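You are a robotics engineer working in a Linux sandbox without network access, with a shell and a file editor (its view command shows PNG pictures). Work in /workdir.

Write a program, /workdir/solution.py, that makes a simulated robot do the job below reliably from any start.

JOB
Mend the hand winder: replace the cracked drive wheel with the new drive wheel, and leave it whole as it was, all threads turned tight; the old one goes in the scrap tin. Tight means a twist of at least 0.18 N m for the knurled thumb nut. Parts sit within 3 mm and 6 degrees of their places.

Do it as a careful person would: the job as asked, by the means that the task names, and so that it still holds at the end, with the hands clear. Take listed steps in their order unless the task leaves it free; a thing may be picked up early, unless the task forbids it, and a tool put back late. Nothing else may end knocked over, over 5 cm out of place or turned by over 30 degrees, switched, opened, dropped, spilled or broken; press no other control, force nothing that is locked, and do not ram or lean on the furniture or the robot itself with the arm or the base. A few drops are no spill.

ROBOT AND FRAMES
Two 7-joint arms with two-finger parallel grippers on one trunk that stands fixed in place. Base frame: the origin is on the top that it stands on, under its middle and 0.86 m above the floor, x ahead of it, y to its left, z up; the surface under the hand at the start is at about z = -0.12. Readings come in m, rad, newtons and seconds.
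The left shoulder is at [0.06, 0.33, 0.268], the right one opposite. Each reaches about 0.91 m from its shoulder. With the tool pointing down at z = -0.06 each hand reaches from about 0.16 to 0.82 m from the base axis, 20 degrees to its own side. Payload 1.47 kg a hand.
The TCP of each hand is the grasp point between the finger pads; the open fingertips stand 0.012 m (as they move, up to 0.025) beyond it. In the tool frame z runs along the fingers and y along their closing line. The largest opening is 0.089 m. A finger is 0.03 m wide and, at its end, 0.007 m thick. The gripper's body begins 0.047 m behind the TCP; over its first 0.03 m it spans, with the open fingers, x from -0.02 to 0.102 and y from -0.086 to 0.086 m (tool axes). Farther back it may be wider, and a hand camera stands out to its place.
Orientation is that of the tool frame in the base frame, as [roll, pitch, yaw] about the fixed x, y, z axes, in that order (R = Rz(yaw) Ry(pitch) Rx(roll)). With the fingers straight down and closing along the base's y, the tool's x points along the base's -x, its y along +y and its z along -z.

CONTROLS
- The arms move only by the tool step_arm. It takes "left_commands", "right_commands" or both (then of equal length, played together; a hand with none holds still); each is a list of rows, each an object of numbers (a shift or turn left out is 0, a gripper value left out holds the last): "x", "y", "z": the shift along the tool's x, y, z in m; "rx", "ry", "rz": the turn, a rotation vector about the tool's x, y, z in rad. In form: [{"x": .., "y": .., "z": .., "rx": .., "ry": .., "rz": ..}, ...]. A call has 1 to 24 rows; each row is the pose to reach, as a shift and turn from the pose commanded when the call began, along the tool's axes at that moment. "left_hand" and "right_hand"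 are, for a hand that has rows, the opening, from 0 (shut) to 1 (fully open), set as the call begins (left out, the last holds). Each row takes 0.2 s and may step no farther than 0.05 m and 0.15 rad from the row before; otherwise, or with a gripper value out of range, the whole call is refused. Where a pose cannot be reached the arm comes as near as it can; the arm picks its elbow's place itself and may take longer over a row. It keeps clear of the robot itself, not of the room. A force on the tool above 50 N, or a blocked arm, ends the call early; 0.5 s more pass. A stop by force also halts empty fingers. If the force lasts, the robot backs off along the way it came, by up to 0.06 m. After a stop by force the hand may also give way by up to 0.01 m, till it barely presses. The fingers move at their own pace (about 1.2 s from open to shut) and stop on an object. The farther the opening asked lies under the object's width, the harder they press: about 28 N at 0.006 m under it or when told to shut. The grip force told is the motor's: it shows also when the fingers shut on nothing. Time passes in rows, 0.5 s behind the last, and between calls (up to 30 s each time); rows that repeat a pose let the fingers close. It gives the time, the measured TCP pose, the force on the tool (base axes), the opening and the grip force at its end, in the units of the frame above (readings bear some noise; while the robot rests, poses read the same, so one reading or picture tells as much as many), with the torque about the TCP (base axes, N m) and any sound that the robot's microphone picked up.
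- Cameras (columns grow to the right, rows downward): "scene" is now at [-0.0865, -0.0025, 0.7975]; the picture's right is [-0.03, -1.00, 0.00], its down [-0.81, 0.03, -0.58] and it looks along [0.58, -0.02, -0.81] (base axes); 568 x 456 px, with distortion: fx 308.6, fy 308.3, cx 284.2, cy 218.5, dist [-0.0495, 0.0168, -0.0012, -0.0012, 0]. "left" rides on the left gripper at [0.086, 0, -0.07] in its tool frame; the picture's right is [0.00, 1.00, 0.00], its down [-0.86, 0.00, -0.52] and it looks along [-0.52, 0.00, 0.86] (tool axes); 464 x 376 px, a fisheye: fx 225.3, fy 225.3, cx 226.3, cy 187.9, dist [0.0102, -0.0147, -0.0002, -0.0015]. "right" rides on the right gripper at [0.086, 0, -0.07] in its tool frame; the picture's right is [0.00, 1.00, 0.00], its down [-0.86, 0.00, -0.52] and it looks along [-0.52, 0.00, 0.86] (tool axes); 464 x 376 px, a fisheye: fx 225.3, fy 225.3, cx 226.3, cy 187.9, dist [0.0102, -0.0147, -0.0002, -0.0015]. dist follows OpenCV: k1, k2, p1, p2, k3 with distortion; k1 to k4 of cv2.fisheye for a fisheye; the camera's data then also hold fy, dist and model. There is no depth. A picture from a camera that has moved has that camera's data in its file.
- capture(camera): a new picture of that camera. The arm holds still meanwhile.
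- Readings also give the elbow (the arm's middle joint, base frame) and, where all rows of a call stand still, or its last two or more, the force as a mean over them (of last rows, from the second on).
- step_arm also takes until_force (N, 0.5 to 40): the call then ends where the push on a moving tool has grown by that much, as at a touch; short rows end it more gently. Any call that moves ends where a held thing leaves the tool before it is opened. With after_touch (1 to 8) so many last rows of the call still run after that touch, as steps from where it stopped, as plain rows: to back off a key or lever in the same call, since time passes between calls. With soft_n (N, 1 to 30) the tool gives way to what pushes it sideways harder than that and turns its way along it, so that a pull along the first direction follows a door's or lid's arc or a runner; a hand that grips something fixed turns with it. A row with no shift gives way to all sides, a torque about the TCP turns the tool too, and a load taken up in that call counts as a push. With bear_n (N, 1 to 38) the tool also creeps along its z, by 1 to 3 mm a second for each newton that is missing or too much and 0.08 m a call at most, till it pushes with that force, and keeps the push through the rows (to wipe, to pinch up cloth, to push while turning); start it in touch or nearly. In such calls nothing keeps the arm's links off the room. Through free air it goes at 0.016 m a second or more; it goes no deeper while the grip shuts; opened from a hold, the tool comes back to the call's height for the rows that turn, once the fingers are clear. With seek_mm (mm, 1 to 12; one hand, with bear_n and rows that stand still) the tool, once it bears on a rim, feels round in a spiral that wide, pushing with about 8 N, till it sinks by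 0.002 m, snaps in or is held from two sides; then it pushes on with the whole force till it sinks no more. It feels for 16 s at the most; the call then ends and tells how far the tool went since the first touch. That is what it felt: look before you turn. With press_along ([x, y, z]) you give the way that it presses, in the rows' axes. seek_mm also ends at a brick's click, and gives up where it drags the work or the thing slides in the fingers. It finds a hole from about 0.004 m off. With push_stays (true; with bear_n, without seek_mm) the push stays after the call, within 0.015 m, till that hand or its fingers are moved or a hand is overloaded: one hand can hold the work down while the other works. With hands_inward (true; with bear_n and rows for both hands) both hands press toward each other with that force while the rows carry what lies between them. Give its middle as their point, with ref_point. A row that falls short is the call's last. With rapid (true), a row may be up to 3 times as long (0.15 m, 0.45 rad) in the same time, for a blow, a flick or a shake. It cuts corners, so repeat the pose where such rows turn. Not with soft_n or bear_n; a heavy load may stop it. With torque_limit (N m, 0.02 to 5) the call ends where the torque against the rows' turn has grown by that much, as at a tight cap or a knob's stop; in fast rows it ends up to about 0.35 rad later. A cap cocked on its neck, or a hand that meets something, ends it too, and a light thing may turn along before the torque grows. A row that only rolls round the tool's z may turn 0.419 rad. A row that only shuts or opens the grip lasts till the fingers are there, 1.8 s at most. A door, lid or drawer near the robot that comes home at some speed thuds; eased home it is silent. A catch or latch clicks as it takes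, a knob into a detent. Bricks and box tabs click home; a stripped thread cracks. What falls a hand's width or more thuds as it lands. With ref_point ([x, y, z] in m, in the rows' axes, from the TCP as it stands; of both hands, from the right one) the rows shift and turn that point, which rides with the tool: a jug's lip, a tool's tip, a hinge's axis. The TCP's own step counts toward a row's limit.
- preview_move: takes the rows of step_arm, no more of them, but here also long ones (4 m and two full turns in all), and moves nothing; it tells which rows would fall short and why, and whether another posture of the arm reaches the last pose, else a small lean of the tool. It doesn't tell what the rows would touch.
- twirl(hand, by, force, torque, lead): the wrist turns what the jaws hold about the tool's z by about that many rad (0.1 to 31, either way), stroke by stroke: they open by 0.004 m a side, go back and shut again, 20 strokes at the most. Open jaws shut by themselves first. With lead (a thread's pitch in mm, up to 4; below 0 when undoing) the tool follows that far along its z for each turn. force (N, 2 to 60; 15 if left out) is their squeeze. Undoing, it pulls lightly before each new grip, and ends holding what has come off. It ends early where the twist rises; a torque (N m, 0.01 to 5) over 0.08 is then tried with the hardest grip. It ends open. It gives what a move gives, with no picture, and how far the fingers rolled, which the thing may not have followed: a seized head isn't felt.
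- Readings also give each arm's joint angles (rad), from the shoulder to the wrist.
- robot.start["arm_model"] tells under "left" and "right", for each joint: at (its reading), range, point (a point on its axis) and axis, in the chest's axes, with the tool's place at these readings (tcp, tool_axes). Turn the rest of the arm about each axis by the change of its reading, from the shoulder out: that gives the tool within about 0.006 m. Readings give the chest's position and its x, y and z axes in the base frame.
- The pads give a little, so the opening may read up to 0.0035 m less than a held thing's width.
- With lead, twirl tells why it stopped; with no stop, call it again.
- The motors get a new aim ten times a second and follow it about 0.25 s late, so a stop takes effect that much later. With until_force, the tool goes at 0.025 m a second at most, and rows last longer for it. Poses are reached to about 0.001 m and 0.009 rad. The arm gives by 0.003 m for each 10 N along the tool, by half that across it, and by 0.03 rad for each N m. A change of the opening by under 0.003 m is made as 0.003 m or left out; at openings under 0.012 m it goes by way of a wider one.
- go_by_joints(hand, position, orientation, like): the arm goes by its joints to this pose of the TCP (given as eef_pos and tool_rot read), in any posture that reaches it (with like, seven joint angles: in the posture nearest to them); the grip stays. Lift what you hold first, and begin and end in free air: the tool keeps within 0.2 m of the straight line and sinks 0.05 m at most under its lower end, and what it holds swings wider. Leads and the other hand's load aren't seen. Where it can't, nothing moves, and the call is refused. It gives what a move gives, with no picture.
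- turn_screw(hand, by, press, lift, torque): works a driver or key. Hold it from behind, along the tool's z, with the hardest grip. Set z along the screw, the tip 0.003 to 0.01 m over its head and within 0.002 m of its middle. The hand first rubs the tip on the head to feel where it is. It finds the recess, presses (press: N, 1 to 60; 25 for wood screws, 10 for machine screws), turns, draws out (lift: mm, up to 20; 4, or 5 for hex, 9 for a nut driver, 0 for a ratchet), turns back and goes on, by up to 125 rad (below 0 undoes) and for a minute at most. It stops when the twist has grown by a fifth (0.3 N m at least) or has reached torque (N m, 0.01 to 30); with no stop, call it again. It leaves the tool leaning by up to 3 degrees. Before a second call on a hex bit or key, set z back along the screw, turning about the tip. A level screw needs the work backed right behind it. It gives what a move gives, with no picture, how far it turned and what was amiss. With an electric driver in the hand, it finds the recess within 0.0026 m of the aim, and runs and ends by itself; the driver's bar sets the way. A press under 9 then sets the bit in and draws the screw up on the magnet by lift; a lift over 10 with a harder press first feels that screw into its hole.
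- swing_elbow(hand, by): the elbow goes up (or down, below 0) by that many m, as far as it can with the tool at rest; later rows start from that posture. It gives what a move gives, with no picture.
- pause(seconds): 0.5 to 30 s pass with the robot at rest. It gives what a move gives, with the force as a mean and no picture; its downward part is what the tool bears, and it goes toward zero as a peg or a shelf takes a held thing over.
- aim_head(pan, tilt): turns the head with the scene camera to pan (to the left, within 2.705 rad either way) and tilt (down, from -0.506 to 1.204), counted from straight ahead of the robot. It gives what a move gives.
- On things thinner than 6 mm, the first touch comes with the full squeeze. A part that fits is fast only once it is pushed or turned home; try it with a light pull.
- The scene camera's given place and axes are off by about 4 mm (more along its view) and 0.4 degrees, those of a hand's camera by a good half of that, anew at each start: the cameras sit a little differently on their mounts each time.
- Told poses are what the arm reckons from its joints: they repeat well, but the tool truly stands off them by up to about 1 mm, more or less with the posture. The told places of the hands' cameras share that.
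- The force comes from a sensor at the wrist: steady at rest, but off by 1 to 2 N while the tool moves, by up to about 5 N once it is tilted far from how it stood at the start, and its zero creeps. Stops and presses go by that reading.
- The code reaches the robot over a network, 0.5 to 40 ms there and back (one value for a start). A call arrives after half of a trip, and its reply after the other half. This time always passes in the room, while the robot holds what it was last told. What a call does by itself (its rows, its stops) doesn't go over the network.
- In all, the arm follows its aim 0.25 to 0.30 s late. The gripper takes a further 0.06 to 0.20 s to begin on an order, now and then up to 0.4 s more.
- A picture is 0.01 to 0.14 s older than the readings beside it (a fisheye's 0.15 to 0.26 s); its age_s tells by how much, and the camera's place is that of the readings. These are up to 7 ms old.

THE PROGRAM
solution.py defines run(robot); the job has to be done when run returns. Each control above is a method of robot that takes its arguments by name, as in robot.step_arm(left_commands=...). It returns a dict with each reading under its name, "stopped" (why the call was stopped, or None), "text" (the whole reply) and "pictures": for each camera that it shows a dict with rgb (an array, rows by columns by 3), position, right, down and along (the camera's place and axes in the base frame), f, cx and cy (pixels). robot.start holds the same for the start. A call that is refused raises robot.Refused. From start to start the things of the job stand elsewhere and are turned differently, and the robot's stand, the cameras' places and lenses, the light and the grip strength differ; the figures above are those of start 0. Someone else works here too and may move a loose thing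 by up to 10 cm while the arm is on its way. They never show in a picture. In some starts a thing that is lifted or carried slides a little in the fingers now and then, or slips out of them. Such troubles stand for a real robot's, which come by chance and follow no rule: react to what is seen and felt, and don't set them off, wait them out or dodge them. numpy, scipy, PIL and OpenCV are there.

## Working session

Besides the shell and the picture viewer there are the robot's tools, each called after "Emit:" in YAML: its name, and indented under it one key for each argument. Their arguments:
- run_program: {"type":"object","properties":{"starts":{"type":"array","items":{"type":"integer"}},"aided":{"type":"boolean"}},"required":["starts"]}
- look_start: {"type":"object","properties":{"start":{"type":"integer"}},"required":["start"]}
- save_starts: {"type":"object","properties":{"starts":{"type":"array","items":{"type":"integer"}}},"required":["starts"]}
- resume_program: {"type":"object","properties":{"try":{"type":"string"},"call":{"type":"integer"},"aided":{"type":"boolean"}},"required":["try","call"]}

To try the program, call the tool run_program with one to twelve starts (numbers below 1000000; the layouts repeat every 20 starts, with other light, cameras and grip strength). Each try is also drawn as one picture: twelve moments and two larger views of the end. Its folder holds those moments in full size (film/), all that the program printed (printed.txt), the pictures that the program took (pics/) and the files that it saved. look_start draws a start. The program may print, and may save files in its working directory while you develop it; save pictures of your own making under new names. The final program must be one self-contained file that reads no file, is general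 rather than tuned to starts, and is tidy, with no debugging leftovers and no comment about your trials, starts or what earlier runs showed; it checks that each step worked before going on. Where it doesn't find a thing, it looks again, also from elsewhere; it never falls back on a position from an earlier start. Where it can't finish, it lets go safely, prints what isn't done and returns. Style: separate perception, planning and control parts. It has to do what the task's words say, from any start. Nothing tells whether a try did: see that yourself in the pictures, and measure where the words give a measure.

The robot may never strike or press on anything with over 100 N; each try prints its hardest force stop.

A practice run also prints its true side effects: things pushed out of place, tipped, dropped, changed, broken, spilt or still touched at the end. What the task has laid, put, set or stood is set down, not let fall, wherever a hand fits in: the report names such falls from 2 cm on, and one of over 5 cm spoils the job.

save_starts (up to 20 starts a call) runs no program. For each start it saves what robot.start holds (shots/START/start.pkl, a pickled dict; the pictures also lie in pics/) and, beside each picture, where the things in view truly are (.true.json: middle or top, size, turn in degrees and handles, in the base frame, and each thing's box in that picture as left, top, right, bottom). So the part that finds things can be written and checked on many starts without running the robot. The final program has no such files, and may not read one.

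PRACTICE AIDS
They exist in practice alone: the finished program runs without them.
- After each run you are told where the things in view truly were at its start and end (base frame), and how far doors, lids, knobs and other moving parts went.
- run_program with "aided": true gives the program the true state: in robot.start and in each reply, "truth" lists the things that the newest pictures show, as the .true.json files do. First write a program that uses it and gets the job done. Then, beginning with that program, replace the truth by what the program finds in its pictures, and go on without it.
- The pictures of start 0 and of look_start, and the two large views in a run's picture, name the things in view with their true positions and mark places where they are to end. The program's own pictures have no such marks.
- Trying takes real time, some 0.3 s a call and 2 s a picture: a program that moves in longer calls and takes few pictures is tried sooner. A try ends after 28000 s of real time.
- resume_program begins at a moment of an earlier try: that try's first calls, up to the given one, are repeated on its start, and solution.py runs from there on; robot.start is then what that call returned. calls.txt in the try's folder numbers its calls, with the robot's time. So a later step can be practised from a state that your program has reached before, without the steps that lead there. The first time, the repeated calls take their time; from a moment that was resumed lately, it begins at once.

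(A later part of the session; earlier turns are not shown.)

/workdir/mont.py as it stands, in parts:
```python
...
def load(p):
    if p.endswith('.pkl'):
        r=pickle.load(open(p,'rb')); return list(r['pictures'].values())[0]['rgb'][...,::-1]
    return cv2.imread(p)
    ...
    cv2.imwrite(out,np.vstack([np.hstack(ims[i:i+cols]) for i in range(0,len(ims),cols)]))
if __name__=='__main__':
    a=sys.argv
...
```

Emit:
run_program:
  starts: [0,3,6,13]
  aided: true

```text
start 0: the program ran to its end; ended at 148 s after 147 calls; force stops 0; side effects: none; picture: runs/012_start0/film.png
truly, at the start (base frame, m): large flywheel middle [0.568, -0.129, -0.07], turned 90.0 degrees; drive wheel middle [0.687, 0.078, -0.086], turned -123.0 degrees; bridge plate middle [0.568, -0.1, -0.068], turned 90.0 degrees; winding core middle [0.568, -0.072, -0.031], turned 90.0 degrees; knurled thumb nut middle [0.568, -0.19, -0.056], turned 90.0 degrees; knurled thumb nut middle [0.568, -0.01, -0.056], turned 90.0 degrees; hand crank middle [0.568, -0.129, -0.043], turned 90.0 degrees; scrap tin top [0.493, 0.15, -0.108], turned 90.0 degrees; scrap tin middle [0.493, 0.15, -0.098], turned 90.0 degrees; hand winder leaflet middle [0.308, -0.1, 0.013], turned 90.0 degrees; winder base middle [0.568, -0.1, -0.083], turned 90.0 degrees; mending board middle [0.578, -0.1, -0.116], turned 90.0 degrees; blue napkin middle [0.486, -0.525, -0.1], its own corners [[0.562, -0.591, -0.116], [0.571, -0.444, -0.114], [0.407, -0.441, -0.116], [0.404, -0.609, -0.098]], 41% lying open; napkin tray middle [0.573, -0.525, -0.1], turned 90.0 degrees; red napkin middle [0.663, -0.522, -0.098], its own corners [[0.742, -0.609, -0.116], [0.723, -0.441, -0.099], [0.577,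 -0.445, -0.114], [0.582, -0.602, -0.116]], 40% lying open
truly, at the end (base frame, m): large flywheel middle [0.568, -0.13, -0.07], turned 90.0 degrees; drive wheel middle [0.597, 0.09, -0.086], turned -123.0 degrees; bridge plate middle [0.568, -0.1, -0.068], turned 90.0 degrees; winding core middle [0.618, -0.35, -0.081], turned 85.0 degrees; knurled thumb nut middle [0.567, -0.19, -0.056], turned 90.0 degrees; knurled thumb nut middle [0.568, -0.01, -0.056], turned 90.0 degrees; hand crank middle [0.618, -0.271, -0.093], turned 90.0 degrees; cracked drive wheel middle [0.568, -0.072, -0.068], turned 90.0 degrees; scrap tin top [0.493, 0.15, -0.108], turned 90.0 degrees; blue napkin middle [0.486, -0.525, -0.1], its own corners [[0.562, -0.591, -0.116], [0.571, -0.444, -0.114], [0.407, -0.441, -0.116], [0.404, -0.609, -0.098]], 41% lying open; napkin tray middle [0.573, -0.525, -0.1], turned 90.0 degrees
touch core [0.0003 0.0289 0.1362] [0.4, 0.1, 0.3]
   fine core 0 [-0.1 -0.4 -0.1]
   fine core 1 [-0.1  0.8 -0.3]
   fine core 2 [-0.3 -0.4  0.8]
gripped core 0.0288 27.5 [0.2, 0.0, 0.0]
    rel winding core [ 0.  -0.3 17.5] 90.0 0 0.0288 35.8
    rel winding core [ 0.6  0.6 17.2] 90.0 0 0.0288 37.9
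    rel winding core [ 1.1 -0.1 17.5] 90.0 0 0.0288 40.7
put core [-0.0001 -0.0003  0.0006]
   fine krank 0 [ 0.2 -0.1 -0.6]
   fine krank 1 [ 0.1 -0.2  0.3]
   fine krank 2 [ 0.1 -0.2  0.2]
gripped krank 0.0541 27.1 [0.0, -0.1, 0.4]
    rel hand crank [-0.8 -0.1  5.2] 90.0 0 0.0541 51.8
    rel hand crank [-1.5  0.6  5.9] 90.0 0 0.0541 54.0
    rel hand crank [-0.9  0.6  5.2] 90.0 0 0.0541 56.2
put krank [0.0004 0.0003 0.0007]
   fine krank2 0 [-0.3 -0.2 -0.2]
   fine krank2 1 [-0.4 -0.1  0. ]
   fine krank2 2 [-0.3  0.   0. ]
gripped krank2 0.0541 27.3 [0.2, 0.1, 0.4]
    rel hand crank [-1.   0.1  5.2] 90.0 0 0.0541 77.1
    rel hand crank [ 0.3 -0.1  4.9] 90.0 0 0.0541 79.6
    rel hand crank [-0.3  0.5  5. ] 90.0 0 0.0541 81.1
put krank2 [ 0.0002 -0.0003  0.    ]
   fine core2 0 [-0.5  0.2  0. ]
   fine core2 1 [ 0.6  0.  -0.1]
   fine core2 2 [-0.8  0.4 -0.1]
gripped core2 0.0288 27.8 [0.7, 0.1, 0.4]
    rel winding core [-0.5  0.6 17.1] 90.0 0 0.0288 91.7
    rel winding core [-0.1  0.7 18.5] 85.0 0 0.0283 93.8
    rel winding core [-0.5  0.4 18.8] 85.0 0 0.0283 95.4
put core2 [0.0008 0.0005 0.0018]
wheel dist 0.6758581877879413
tool z [ 0.22951898 -0.09235668 -0.96891242]
   fine wheel 0 [-1.4 -0.7 -0.6]
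   fine wheel 1 [-0.4  0.1  0.7]
   fine wheel 2 [-0.3  0.2 -0.4]
gripped wheel 0.0156 27.7 [-0.2, -0.3, -0.1]
    rel drive wheel [-5.4 -0.1 23. ] -122.0 0 0.0156 134.0
    rel drive wheel [-5.3 -0.2 23.4] -122.0 0 0.0156 136.2
    rel drive wheel [-5.8 -0.3 23.1] -123.0 0 0.0156 138.2
put wheel [-0.0015 -0.0002 -0.0004]

start 3: the program ran to its end; ended at 147 s after 147 calls; force stops 0; side effects: none; picture: runs/012_start3/film.png
truly, at the start (base frame, m): large flywheel middle [0.568, -0.129, -0.07], turned 90.0 degrees; drive wheel middle [0.707, 0.007, -0.086], turned -58.0 degrees; bridge plate middle [0.568, -0.1, -0.068], turned 90.0 degrees; winding core middle [0.568, -0.071, -0.031], turned 90.0 degrees; knurled thumb nut middle [0.568, -0.19, -0.056], turned 90.0 degrees; knurled thumb nut middle [0.568, -0.01, -0.056], turned 90.0 degrees; hand crank middle [0.568, -0.129, -0.043], turned 90.0 degrees; cracked drive wheel middle [0.568, -0.071, -0.068], turned 90.0 degrees; scrap tin top [0.543, 0.125, -0.108], turned 10.0 degrees; hand winder leaflet middle [0.302, -0.069, 0.013], turned 91.0 degrees; scrap tin middle [0.543, 0.125, -0.098], turned 10.0 degrees; winder base middle [0.568, -0.1, -0.083], turned 90.0 degrees; mending board middle [0.578, -0.1, -0.116], turned 90.0 degrees
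truly, at the end (base frame, m): large flywheel middle [0.567, -0.129, -0.07], turned 90.0 degrees; drive wheel middle [0.597, 0.092, -0.058], turned -58.0 degrees; bridge plate middle [0.568, -0.1, -0.068], turned 90.0 degrees; winding core middle [0.618, -0.35, -0.081], turned 90.0 degrees; knurled thumb nut middle [0.568, -0.19, -0.056], turned 90.0 degrees; knurled thumb nut middle [0.568, -0.01, -0.056], turned 90.0 degrees; hand crank middle [0.618, -0.271, -0.093], turned 90.0 degrees; cracked drive wheel middle [0.568, -0.072, -0.068], turned 90.0 degrees; scrap tin top [0.545, 0.125, -0.108], turned 10.0 degrees; blue napkin middle [0.486, -0.525, -0.1], its own corners [[0.563, -0.591, -0.116], [0.571, -0.444, -0.114], [0.408, -0.441, -0.116], [0.404, -0.609, -0.098]], 41% lying open; napkin tray middle [0.573, -0.525, -0.1], turned 90.0 degrees
touch core [-0.0003  0.0288  0.1361] [0.2, -0.1, 0.7]
   fine core 0 [-0.2 -0.1 -0.2]
   fine core 1 [-0.2 -0.2  0.1]
   fine core 2 [-0.2 -0.2  0.1]
gripped core 0.0289 27.7 [-1.0, 0.3, 1.0]
    rel winding core [-0.   0.5 17.3] 90.0 0 0.0289 36.3
    rel winding core [-0.2  0.3 16.6] 90.0 1 0.0289 38.3
    rel winding core [ 0.1  0.8 16.2] 90.0 1 0.0289 41.2
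put core [0.0002 0.0001 0.    ]
   fine krank 0 [-0.7 -0.5 -0.1]
   fine krank 1 [0.5 0.3 0.2]
   fine krank 2 [0.5 0.2 0.1]
gripped krank 0.0541 27.4 [0.1, 0.1, 0.5]
    rel hand crank [-1.   0.3  5.3] 90.0 0 0.0541 52.3
    rel hand crank [-0.4  0.2  5.9] 90.0 0 0.0541 54.5
    rel hand crank [-1.1  0.6  5.9] 90.0 0 0.0541 56.7
put krank [0.0006 0.     0.0007]
   fine krank2 0 [-1.  -0.2 -0.6]
   fine krank2 1 [ 0.3 -0.4 -0.3]
   fine krank2 2 [ 0.  -0.4  0.7]
gripped krank2 0.0541 26.8 [-0.2, 0.0, 0.3]
    rel hand crank [-0.6  0.8  5.8] 90.0 0 0.0541 77.3
    rel hand crank [-0.7  0.4  6.3] 90.0 0 0.0541 79.8
    rel hand crank [-0.6  0.9  5.6] 90.0 0 0.0541 81.4
put krank2 [-0.0004  0.      0.0007]
   fine core2 0 [-0.5 -0.3 -0.2]
   fine core2 1 [0.6 0.6 0.1]
   fine core2 2 [-0.3 -0.5 -0.1]
gripped core2 0.0289 27.6 [-0.2, 0.1, 0.3]
    rel winding core [ 0.4  0.3 17. ] 90.0 0 0.0289 91.8
    rel winding core [-0.4  0.4 17.2] 90.0 0 0.0289 94.1
    rel winding core [-0.   0.9 16.8] 90.0 0 0.0289 95.7
put core2 [-0.0003 -0.0007  0.0001]
wheel dist 0.7229655870095063
tool z [ 0.22133955 -0.11053289 -0.96891242]
   fine wheel 0 [-0.6 -6.1  8.8]
   fine wheel 1 [-0.5 -4.4  4.2]
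   fine wheel 2 [ 0.7 -0.8  3.2]
STOP left 133.8 stopped in row 1 (left hand): the arm was blocked (upper arm on something outside); the commanded pose is now the measured one
gripped wheel 0.0161 27.9 [-0.9, -1.2, 0.0]
    rel drive wheel [-11.1  -0.3  29.1] -58.0 1 0.0161 133.8
    rel drive wheel [-10.5  -0.1  30.1] -58.0 1 0.0161 136.0
    rel drive wheel [-11.9   0.8  29. ] -58.0 5 0.0164 138.2
put wheel [0.0048 0.0011 0.0354]

start 6: the program ran to its end; ended at 144 s after 147 calls; force stops 0; side effects: none; picture: runs/012_start6/film.png
truly, at the start (base frame, m): large flywheel middle [0.332, 0.129, 0.05], turned -90.0 degrees; drive wheel middle [0.214, -0.068, 0.034], turned -103.0 degrees; bridge plate middle [0.332, 0.1, 0.052], turned -90.0 degrees; winding core middle [0.332, 0.072, 0.089], turned -90.0 degrees; knurled thumb nut middle [0.332, 0.19, 0.064], turned -90.0 degrees; knurled thumb nut middle [0.332, 0.01, 0.064], turned -90.0 degrees; hand crank middle [0.332, 0.129, 0.077], turned -90.0 degrees; scrap tin top [0.407, -0.15, 0.012], turned -90.0 degrees; hand winder leaflet middle [0.595, 0.074, 0.133], turned -89.0 degrees; scrap tin middle [0.407, -0.15, 0.022], turned -90.0 degrees; winder base middle [0.332, 0.1, 0.037], turned -90.0 degrees; mending board middle [0.322, 0.1, 0.004], turned -90.0 degrees; blue napkin middle [0.414, 0.525, 0.02], its own corners [[0.337, 0.591, 0.004], [0.329, 0.444, 0.006], [0.492, 0.441, 0.004], [0.495, 0.609, 0.022]], 41% lying open; napkin tray middle [0.327, 0.525, 0.02], turned -90.0 degrees; red napkin middle [0.237, 0.522, 0.022], its own corners [[0.157, 0.609, 0.004], [0.177, 0.441, 0.021], [0.323, 0.445, 0.006], [0.317, 0.602, 0.004]], 40% lying open
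truly, at the end (base frame, m): large flywheel middle [0.332, 0.129, 0.05], turned -90.0 degrees; drive wheel middle [0.302, -0.091, 0.034], turned -103.0 degrees; bridge plate middle [0.332, 0.1, 0.052], turned -90.0 degrees; winding core middle [0.282, 0.35, 0.039], turned -90.0 degrees; knurled thumb nut middle [0.332, 0.19, 0.064], turned -90.0 degrees; knurled thumb nut middle [0.332, 0.01, 0.064], turned -90.0 degrees; hand crank middle [0.282, 0.27, 0.027], turned -90.0 degrees; cracked drive wheel middle [0.332, 0.072, 0.052], turned -90.0 degrees; scrap tin top [0.407, -0.15, 0.012], turned -90.0 degrees; blue napkin middle [0.414, 0.525, 0.02], its own corners [[0.337, 0.591, 0.004], [0.329, 0.444, 0.006], [0.492, 0.441, 0.004], [0.495, 0.609, 0.022]], 41% lying open; napkin tray middle [0.327, 0.525, 0.02], turned -90.0 degrees; red napkin middle [0.237, 0.522, 0.022], its own corners [[0.157, 0.609, 0.004], [0.177, 0.441, 0.021], [0.323, 0.445, 0.006], [0.317, 0.602, 0.004]], 40% lying open
touch core [ 1.000e-04 -2.900e-02  1.368e-01] [0.3, 0.0, 0.5]
   fine core 0 [ 0.1 -0.   0.2]
   fine core 1 [ 0.   0.1 -0. ]
   fine core 2 [ 0.   0.1 -0.8]
gripped core 0.0288 27.1 [0.1, 0.1, 0.0]
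    rel winding core [-0.2 -0.2 16. ] -90.0 0 0.0288 35.5
    rel winding core [ 0.9 -0.3 15.6] -90.0 0 0.0288 37.3
    rel winding core [-0.5  0.3 15.4] -90.0 0 0.0288 40.3
put core [-0.0002  0.0001 -0.001 ]
   fine krank 0 [ 0.1  0.6 -0.4]
   fine krank 1 [-0.1 -0.7 -0.4]
   fine krank 2 [ 0.  -0.6 -0.4]
gripped krank 0.054 27.0 [-0.1, -0.1, 0.7]
    rel hand crank [-0.2 -0.4  4.8] -90.0 0 0.054 51.2
    rel hand crank [-0.   0.1  5.3] -90.0 0 0.054 53.3
    rel hand crank [-1.  -0.4  5.1] -90.0 0 0.054 55.4
put krank [0.0007 0.0001 0.    ]
   fine krank2 0 [-0.6 -0.7  0.1]
   fine krank2 1 [-0.6 -0.7  0.1]
   fine krank2 2 [ 0.2  0.8 -0.1]
gripped krank2 0.054 27.4 [0.2, 0.2, 0.0]
    rel hand crank [-0.2  0.2  5. ] -90.0 0 0.054 75.5
    rel hand crank [ 1.  -0.3  4.7] -90.0 0 0.054 77.9
    rel hand crank [-0.1 -0.4  4.7] -90.0 0 0.054 79.5
put krank2 [-0.0006  0.     -0.0002]
   fine core2 0 [-0.  -0.2  0.3]
   fine core2 1 [ 0.2 -0.3 -0.6]
   fine core2 2 [ 0.2 -0.2  0.4]
gripped core2 0.0288 28.3 [0.0, 0.2, 0.1]
    rel winding core [-0.3  0.2 17.5] -90.0 0 0.0288 89.7
    rel winding core [-0.3 -0.6 16.8] -90.0 0 0.0288 91.8
    rel winding core [-0.1 -0.3 17.7] -90.0 0 0.0288 93.3
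put core2 [ 0.0004 -0.0001  0.0003]
wheel dist 0.3038572197595443
tool z [ 0.  0. -1.]
   fine wheel 0 [-1.3 -0.9 -1.8]
   fine wheel 1 [-0.3 -0.6 -0.6]
   fine wheel 2 [ 0.4 -0.6  0.3]
gripped wheel 0.0155 28.3 [-0.2, 0.4, -0.2]
    rel drive wheel [ 0.9 -0.1 24.2] -103.0 0 0.0155 130.9
    rel drive wheel [ 1.4  0.2 24.2] -103.0 0 0.0155 133.0
    rel drive wheel [ 0.9 -0.2 23.9] -103.0 0 0.0155 134.9
put wheel [-0.0006 -0.0016  0.0001]

start 13: the program ran to its end; ended at 158 s after 148 calls; force stops 0; side effects: none; picture: runs/012_start13/film.png
truly, at the start (base frame, m): large flywheel middle [0.332, 0.129, 0.05], turned -90.0 degrees; drive wheel middle [0.15, -0.128, 0.031], turned -160.0 degrees; bridge plate middle [0.332, 0.1, 0.052], turned -90.0 degrees; winding core middle [0.332, 0.072, 0.089], turned -90.0 degrees; knurled thumb nut middle [0.332, 0.19, 0.064], turned -90.0 degrees; knurled thumb nut middle [0.332, 0.01, 0.064], turned -90.0 degrees; hand crank middle [0.332, 0.129, 0.077], turned -90.0 degrees; scrap tin top [0.407, -0.15, 0.012], turned -90.0 degrees; hand winder leaflet middle [0.592, 0.1, 0.133], turned -90.0 degrees; blue napkin middle [0.414, 0.525, 0.02], its own corners [[0.337, 0.591, 0.004], [0.329, 0.444, 0.006], [0.492, 0.441, 0.004], [0.495, 0.609, 0.022]], 41% lying open; napkin tray middle [0.327, 0.525, 0.02], turned -90.0 degrees; scrap tin middle [0.407, -0.15, 0.022], turned -90.0 degrees; red napkin middle [0.237, 0.522, 0.022], its own corners [[0.157, 0.609, 0.004], [0.177, 0.441, 0.021], [0.323, 0.445, 0.006], [0.317, 0.602, 0.004]], 40% lying open; winder base middle [0.332, 0.1, 0.037], turned -90.0 degrees; mending board middle [0.322, 0.1, 0.004], turned -90.0 degrees
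truly, at the end (base frame, m): large flywheel middle [0.331, 0.129, 0.05], turned -90.0 degrees; drive wheel middle [0.303, -0.091, 0.034], turned -155.0 degrees; bridge plate middle [0.332, 0.1, 0.052], turned -90.0 degrees; winding core middle [0.283, 0.35, 0.039], turned -90.0 degrees; knurled thumb nut middle [0.332, 0.19, 0.064], turned -90.0 degrees; knurled thumb nut middle [0.332, 0.01, 0.064], turned -90.0 degrees; hand crank middle [0.283, 0.27, 0.027], turned -90.0 degrees; cracked drive wheel middle [0.332, 0.072, 0.052], turned -90.0 degrees; scrap tin top [0.407, -0.15, 0.012], turned -90.0 degrees; blue napkin middle [0.414, 0.525, 0.02], its own corners [[0.337, 0.591, 0.004], [0.329, 0.444, 0.006], [0.492, 0.441, 0.004], [0.495, 0.609, 0.022]], 41% lying open; napkin tray middle [0.327, 0.525, 0.02], turned -90.0 degrees; red napkin middle [0.237, 0.522, 0.022], its own corners [[0.157, 0.609, 0.004], [0.177, 0.441, 0.021], [0.323, 0.445, 0.006], [0.317, 0.602, 0.004]], 40% lying open
touch core [-1.00e-04 -2.83e-02  1.36e-01] [-0.1, -0.1, 0.5]
   fine core 0 [0.  0.6 0.2]
   fine core 1 [ 0.  -0.5  0.1]
   fine core 2 [ 0.  -0.4  0.1]
gripped core 0.0288 27.7 [-0.4, 0.0, -0.1]
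    rel winding core [-0.9 -0.1 17. ] -90.0 1 0.0288 39.2
    rel winding core [-0.2 -0.5 16.8] -90.0 1 0.0288 41.5
    rel winding core [-0.7 -0.6 16.4] -90.0 1 0.0288 44.6
put core [-0.0005 -0.0001 -0.0005]
   fine krank 0 [0.3 0.  0. ]
   fine krank 1 [0.4 0.1 0. ]
   fine krank 2 [0.4 0.  0. ]
gripped krank 0.0541 27.4 [0.5, -0.1, 0.3]
    rel hand crank [-0.5 -0.   5.1] -90.0 0 0.0541 57.0
    rel hand crank [-0.9 -0.1  5.6] -90.0 0 0.0541 59.2
    rel hand crank [-0.5 -0.3  5.4] -90.0 0 0.0541 61.5
put krank [ 0.0006 -0.0002  0.0006]
   fine krank2 0 [-0.5  0.1 -0.2]
   fine krank2 1 [-0.5  0.2 -0.1]
   fine krank2 2 [0.6 0.6 0. ]
gripped krank2 0.0541 27.0 [0.3, 0.6, 0.6]
    rel hand crank [ 0.3 -0.6  5. ] -90.0 0 0.0541 82.9
    rel hand crank [-0.8 -0.3  4.7] -90.0 0 0.0541 85.3
    rel hand crank [ 0.5 -1.   4.9] -90.0 0 0.0541 87.3
put krank2 [-0.0002  0.0008  0.    ]
   fine core2 0 [-0.9 -0.8  0.1]
   fine core2 1 [0.9 0.7 0. ]
   fine core2 2 [-0.   0.3 -0.2]
gripped core2 0.0288 28.0 [0.2, -0.4, 0.3]
    rel winding core [-1.  -0.7 16.9] -90.0 0 0.0288 98.9
    rel winding core [-1.7 -0.5 17.3] -90.0 0 0.0288 101.2
    rel winding core [-1.3 -1.  16.8] -90.0 0 0.0288 102.8
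put core2 [-0.     -0.0005  0.    ]
wheel dist 0.22106116800559975
tool z [ 0.  0. -1.]
   fine wheel 0 [ 0.1 -1.1 -1.6]
   fine wheel 1 [-0.4  0.2 -0.6]
   fine wheel 2 [ 0.9  0.3 -0.5]
gripped wheel 0.0176 27.6 [2.8, -1.4, 6.0]
    rel drive wheel [-0.8  1.2 27.6] -156.0 7 0.0176 144.1
    rel drive wheel [-0.7  0.4 28.8] -154.0 1 0.0157 146.6
    rel drive wheel [-1.3 -0.2 28.5] -154.0 1 0.0157 148.8
put wheel [0.0007 0.0003 0.0045]
```

```bash
cd /workdir; cat > lm.py <<'E'
import sys,pickle,numpy as np,cv2
def grid(ims,cols,out):
    h=max(i.shape[0] for i in ims);w=max(i.shape[1] for i in ims)
    ims=[cv2.copyMakeBorder(i,0,h-i.shape[0],0,w-i.shape[1],0) for i in ims]
    while len(ims)%cols: ims.append(np.zeros_like(ims[0]))
    cv2.imwrite(out,np.vstack([np.hstack(ims[i:i+cols]) for i in range(0,len(ims),cols)]))
def tile(rgb,label,scale=1,crop=None):
    im=np.ascontiguousarray(rgb[...,::-1])
    if crop: im=im[crop[1]:crop[3],crop[0]:crop[2]]
    im=cv2.resize(im,None,fx=scale,fy=scale,interpolation=cv2.INTER_CUBIC if scale>1 else cv2.INTER_AREA)
    cv2.putText(im,label,(4,14),0,0.45,(0,200,0),1); return im
if __name__=='__main__':
    runs=sys.argv[1].split(','); names=sys.argv[2].split(','); sc=float(sys.argv[3]); ims=[]
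    for r in runs:
        L={e['name']:e for e in pickle.load(open(f'runs/{r}/log.pkl','rb'))}
        for n in names: ims.append(tile(L[n]['pic']['rgb'],r+' '+n,sc*464/L[n]['pic']['rgb'].shape[1]))
    grid(ims,int(sys.argv[4]) if len(sys.argv)>4 else len(names),'v/a.png')
E
python3 lm.py 012_start0,012_start3,012_start6,012_start13 scene1,calA_0,calB_r1,wheel_look,tin 0.75
```

```text
(no output)
```

View /workdir/v/a.png

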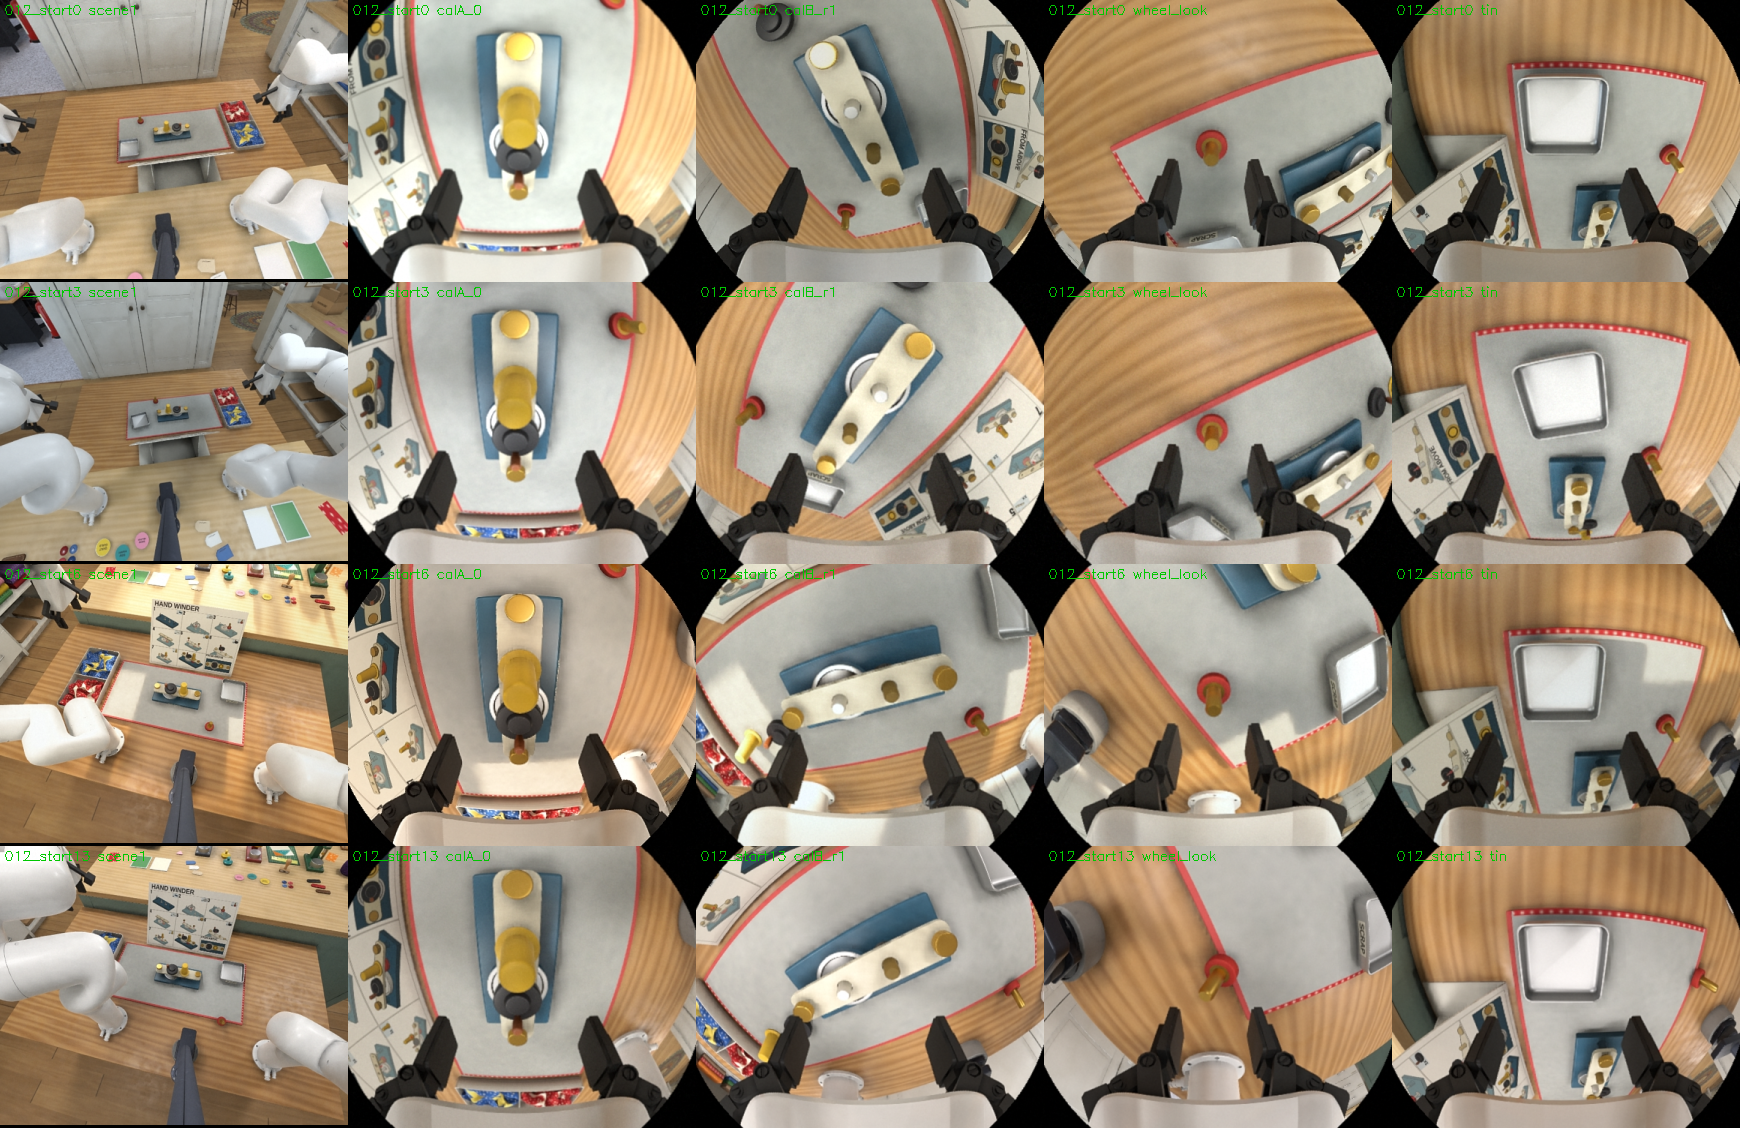

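View /workdir/runs/012_start3/film.png

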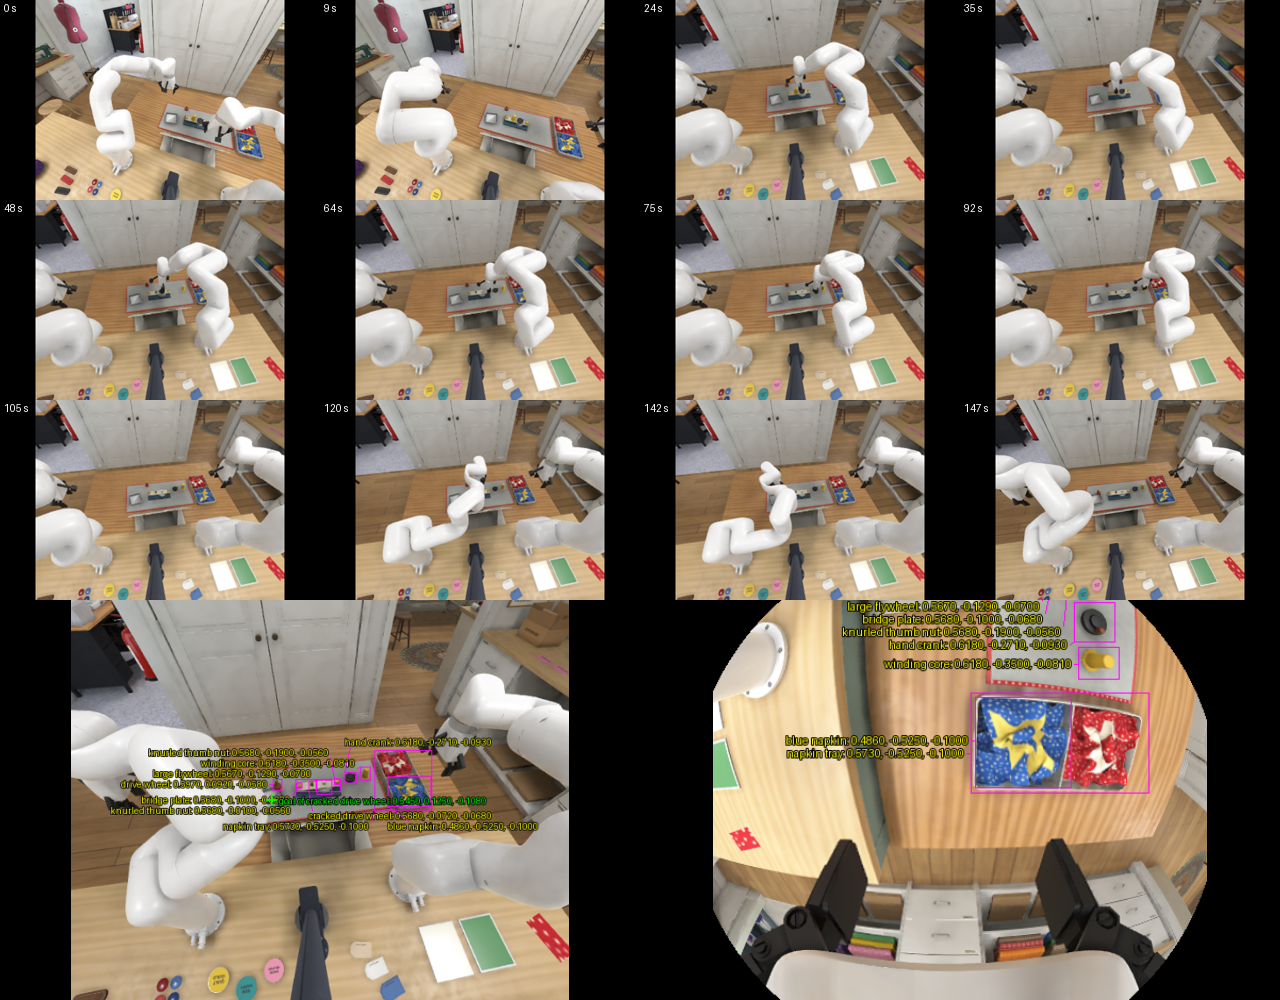

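```bash
cd /workdir; cat > src/a_head.py <<'E'
"""Mend the hand winder: swap its cracked drive wheel for the new one.

The winder comes apart in the reverse of its leaflet's order (core, crank, thumb nuts,
bridge plate, drive wheel) and goes together again in the leaflet's order.  The file has
five parts: shapes, perception, planning, control and the job itself.  Units are m, rad,
N and s; a pose is a 4 x 4 matrix in the base frame unless its name says otherwise.
"""
from dataclasses import dataclass, field

import cv2
import numpy as np
from scipy import ndimage
from scipy.spatial.transform import Rotation

UP = np.array([0.0, 0.0, 1.0])


def wrap(angle):
    return (angle + np.pi) % (2 * np.pi) - np.pi


def unit(v):
    return v / np.maximum(np.linalg.norm(v, axis=-1, keepdims=True), 1e-12)


def turn(rotvec):
    return Rotation.from_rotvec(rotvec).as_matrix()


def rotvec(matrix):
    return Rotation.from_matrix(matrix).as_rotvec()


def frame(position=(0, 0, 0), axes=None):
    pose = np.eye(4)
    pose[:3, 3] = position
    if axes is not None:
        pose[:3, :3] = axes
    return pose


def upright(position, yaw=0.0):
    return frame(position, turn(UP * yaw))


def inverse(pose):
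    return frame(-pose[:3, :3].T @ pose[:3, 3], pose[:3, :3].T)


def apply(pose, points):
    return np.asarray(points) @ pose[:3, :3].T + pose[:3, 3]


def shifted(pose, by):
    return frame(pose[:3, 3] + by, pose[:3, :3])


def nudged(pose, step):
    """The pose shifted by step[:3] and turned about its own origin by step[3:]."""
    return frame(pose[:3, 3] + step[:3], turn(step[3:]) @ pose[:3, :3])


def yaw_of(pose):
    return np.arctan2(pose[1, 0], pose[0, 0])


def lean_of(pose):
    return np.arccos(np.clip(pose[2, 2], -1, 1))


def apart(a, b):
    """Level distance between two poses."""
    return np.linalg.norm(a[:2, 3] - b[:2, 3])
E
cat > src/b_shapes.py <<'E'


# ======================================================================================
# Shapes
# ======================================================================================

@dataclass
class Solid:
    """An upright prism on a rounded rectangle; with no `half` sizes it is a cylinder."""
    colour: str
    radius: float
    bottom: float
    top: float
    fillet: float = 0.001
    at: tuple = (0.0, 0.0)
    half: tuple = None
    holes: tuple = ()      # (x, radius) of round holes on the prism's middle line

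    def outline(self):
        """Points round the prism and its holes, each with the normal of its wall."""
        straight = np.array(self.half) - self.radius if self.half else np.zeros(2)
        count = int(np.clip(self.radius / 0.0012, 4, 18)) * 4
        angles = (np.arange(count) + 0.5) * 2 * np.pi / count
        normals = [np.c_[np.cos(angles), np.sin(angles)]]
        points = [normals[0] * self.radius + np.sign(normals[0]) * straight]
        for k in (0, 1) if self.half else ():
            n = max(2, round(straight[1 - k] / 0.0015))
            for side in (-1, 1):
                wall, run = np.eye(2)[k] * side, np.eye(2)[1 - k] * straight[1 - k]
                points.append(wall * self.half[k] + np.outer(np.linspace(-1, 1, n), run))
                normals.append(np.tile(wall, (n, 1)))
        fillets = [np.full(sum(map(len, points)), self.fillet)]
        for x, radius in self.holes:
            points.append([x, 0] + normals[0][::2] * radius)
            normals.append(-normals[0][::2])
            fillets.append(np.zeros(len(points[-1])))
        return np.vstack(points) + self.at, np.vstack(normals), np.concatenate(fillets)

    def contour(self, eye):
        """Where the prism's surface turns away from the eye: points and outward normals."""
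        xy, wall, fillet = self.outline()
        facing = np.sum(wall * (eye[:2] - xy), axis=1) > 0
        wall = np.c_[wall, np.zeros(len(wall))]
        points, normals = [], []
        for z, way in ((self.top, 1), (self.bottom, -1)):
            on = facing != (way * (eye[2] - z) > 0)
            rim = np.c_[xy[on], np.full(on.sum(), z)]
            between, f = wall[on] + way * UP, fillet[on, None]
            out = unit(np.cross(np.cross(UP, wall[on]), rim - eye))
            out *= np.sign(np.sum(out * between, axis=1, keepdims=True))
            points.append(rim + f * (out - between))
            normals.append(out)
        to_eye = eye[:2] - self.at
        if not self.half and np.linalg.norm(to_eye) > 1.1 * self.radius:
            zs = np.arange(self.bottom + self.fillet, self.top - self.fillet, 0.0015)
            for side in (-1, 1):
                a = np.arctan2(*to_eye[::-1]) + side * np.arccos(self.radius / np.linalg.norm(to_eye))
                out = np.array([np.cos(a), np.sin(a), 0])
                points.append([*self.at, 0] + out * self.radius + np.outer(zs, UP))
                normals.append(np.tile(out, (len(zs), 1)))
        return np.vstack(points), np.vstack(normals)

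    def hit(self, eye, rays):
        """How far along each ray from the eye the prism begins; infinite on a miss."""
        eye = eye - [*self.at, 0]
        rays = np.where(np.abs(rays) < 1e-9, 1e-9, rays)

        def between(k, low, high):
            a, b = (low - eye[k]) / rays[:, k], (high - eye[k]) / rays[:, k]
            return np.minimum(a, b), np.maximum(a, b)

        spans = [between(2, self.bottom, self.top)]
        if self.half:
            spans += [between(k, -self.half[k], self.half[k]) for k in (0, 1)]
        else:
            level = np.sum(rays[:, :2] ** 2, axis=1)
            middle = -(rays[:, :2] @ eye[:2]) / level
            reach = middle ** 2 - (eye[:2] @ eye[:2] - self.radius ** 2) / level
            reach = np.sign(reach) * np.sqrt(np.abs(reach))
            spans.append((middle - reach, middle + reach))
        near, far = np.max([s[0] for s in spans], axis=0), np.min([s[1] for s in spans], axis=0)
        solid = (near < far) & (near > 0)
        for x, radius in self.holes:
            ends = [eye[:2] + rays[:, :2] * t[:, None] - [x, 0] for t in (near, far)]
            solid &= np.maximum(*(np.linalg.norm(e, axis=1) for e in ends)) > radius
        return np.where(solid, near, np.inf)
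E
cat > src/c_cam.py <<'E'


# ======================================================================================
# Perception
# ======================================================================================

class View:
    """One picture, with its lens and the pose of the camera that took it."""

    def __init__(self, picture, tool=None, gap=None):
        self.rgb = picture["rgb"].astype(np.float32)
        self.focal = np.array([picture["f"], picture.get("fy", picture["f"])])
        self.middle = np.array([picture["cx"], picture["cy"]])
        self.dist = np.array(picture.get("dist", np.zeros(5)), float)
        self.fisheye = picture.get("model") == "fisheye"
        axes = np.column_stack([picture[k] for k in ("right", "down", "along")])
        self.told = frame(picture["position"], turn(rotvec(axes)))
        self.pose, self.tool, self.gap = self.told, tool, gap

    def remount(self, mount):
        """Correct a hand camera's pose by the error of its mount (in the tool's frame)."""
        self.pose = self.tool @ mount @ inverse(self.tool) @ self.told
        return self

    @property
    def eye(self):
        return self.pose[:3, 3]

    def project(self, points):
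        local = (np.asarray(points) - self.eye) @ self.pose[:3, :3]
        if self.fisheye:
            off_axis = np.maximum(np.linalg.norm(local[..., :2], axis=-1), 1e-9)
            angle = np.arctan2(off_axis, local[..., 2])
            bent = angle * np.polyval([*self.dist[3::-1], 1], angle ** 2)
            return local[..., :2] * (bent / off_axis)[..., None] * self.focal + self.middle
        x, y = (np.clip(local[..., k] / np.maximum(local[..., 2], 1e-6), -2, 2) for k in (0, 1))
        k1, k2, p1, p2, k3 = self.dist
        r2 = x * x + y * y
        scale = np.polyval([k3, k2, k1, 1], r2)
        return np.stack([x * scale + 2 * p1 * x * y + p2 * (r2 + 2 * x * x),
                         y * scale + 2 * p2 * x * y + p1 * (r2 + 2 * y * y)], -1) * self.focal + self.middle

    def rays(self, pixels):
        flat = (np.asarray(pixels, float).reshape(-1, 2) - self.middle) / self.focal
        if self.fisheye:
            bent = np.maximum(np.linalg.norm(flat, axis=1), 1e-9)
            angle = bent
            for _ in range(4):
                angle = bent / np.polyval([*self.dist[3::-1], 1], angle ** 2)
            local = np.c_[flat * (np.sin(angle) / bent)[:, None], np.cos(angle)]
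        else:
            flat = cv2.undistortPoints(flat[:, None], np.eye(3), self.dist)[:, 0]
            local = unit(np.c_[flat, np.ones(len(flat))])
        return local @ self.pose[:3, :3].T

    def on_level(self, pixels, z):
        rays = self.rays(pixels)
        return self.eye + rays * ((z - self.eye[2]) / np.minimum(rays[:, 2], -1e-3))[:, None]

    def shows(self, pixels):
        """Which pixels lie well inside the picture, and off the gripper's own body."""
        rows, columns = self.rgb.shape[:2]
        inside = np.all((pixels > 4) & (pixels < [columns - 5, rows - 5]), axis=-1)
        if self.fisheye:
            flat = (pixels - self.middle) / self.focal
            inside &= (np.linalg.norm(flat, axis=-1) < 0.98) & (flat[..., 1] < 0.53)
        return inside

    def sample(self, image, pixels):
        """The image's values at pixel places given in an array of any shape."""
        places = np.moveaxis(pixels[..., ::-1], -1, 0)
        planes = np.moveaxis(np.atleast_3d(image), -1, 0)
        return np.stack([ndimage.map_coordinates(p, places, order=1, mode="nearest") for p in planes], -1)
E
cat > geo0.py <<'E'
import pickle,glob
for f in ['a_head','b_shapes','c_cam']: exec(open(f'src/{f}.py').read())
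from lm import grid,tile
G=dict(
base=[Solid('blue',0.004,0,0.016,0.002,half=(0.1075,0.05))]+[Solid('blue',0.008,0.016,0.040,at=(s*0.09,0)) for s in(-1,1)]+[Solid('steel',0.003,0.040,0.057,at=(s*0.09,0)) for s in(-1,1)]+[Solid('steel',0.004,0.018,0.045,at=(-0.0285,0)),Solid('steel',0.011,0.016,0.018,0.0003,at=(-0.0285,0))],
fly=[Solid('steel',0.038,0,0.013),Solid('steel',0.008,0.013,0.047)],
wheel=[Solid('red',0.019,0,0.013),Solid('brass',0.008,0.013,0.052)],
plate=[Solid('cream',0.012,0,0.008,0.0005,half=(0.104,0.022),holes=((-0.09,0.0037),(0.09,0.0037),(-0.0285,0.0088),(0.0285,0.0088)))],
nut=[Solid('brass',0.013,0,0.016)],
crank=[Solid('dark',0.027,0,0.012),Solid('dark',0.014,0.012,0.020),Solid('brown',0.005,0.012,0.038,0.003,at=(0.021,0))],
core=[Solid('yellow',0.021,0,0.003,0.0005),Solid('yellow',0.0145,0.003,0.062,0.002),Solid('yellow',0.002,0.003,0.012,at=(0.021,0))])
SEAT=dict(base=('base',0,0),fly=('fly',0.0285,0.018),old=('wheel',-0.0285,0.018),plate=('plate',0,0.040),nut0=('nut',0.09,0.048),nut1=('nut',-0.09,0.048),crank=('crank',0.0285,0.05),core=('core',-0.0285,0.05))
def contours(view,bodies):
    out=[]
    for solids,pose in bodies:
        eye=apply(inverse(pose),view.eye)
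        for s in solids:
            P,N=s.contour(eye); P=apply(pose,P); N=N@pose[:3,:3].T
            d=P+N*0.0004-view.eye; L=np.linalg.norm(d,axis=1); vis=np.ones(len(P),bool)
            for so2,p2 in bodies:
                e2=apply(inverse(p2),view.eye); r2=(d/L[:,None])@p2[:3,:3]
                for s2 in so2:
                    if s2 is s and p2 is pose and not s.holes: continue
                    vis&=s2.hit(e2,r2)>L-0.001
            out.append(P[vis])
    return np.vstack(out)
def draw(view,bodies,sc=3,crop=(90,10,370,290)):
    im=tile(view.rgb.astype(np.uint8),'',sc,crop)
    for u in view.project(contours(view,bodies)):
        q=(u-crop[:2]+0.5)*sc-0.5; cv2.circle(im,(int(q[0]*16),int(q[1]*16)),12,(255,0,255),-1,cv2.LINE_AA,4)
    return im
if __name__=='__main__':
    L={e['name']:e for e in pickle.load(open('runs/012_start6/log.pkl','rb'))}
    W=upright([0.332,0.1,0.008],np.pi/2)
    b=[(G[k],W@frame([u,0,z])) for k,u,z in SEAT.values()]
    ims=[draw(View(L[n]['pic']),b) for n in ['calA_0','calA_r2']]
    W=upright([0.382,0.1,0.008],np.pi/2)
    b=[(G[k],W@frame([u,0,z])) for k,u,z in SEAT.values()]
    ims+=[draw(View(pickle.load(open(f'runs/003_start2/{n}.pkl','rb'))['pictures']['left']),b,3,(90,60,370,320)) for n in ['w2','w3']]
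    grid(ims,2,'v/a.png')
E
python3 geo0.py
```

```text
(no output)
```

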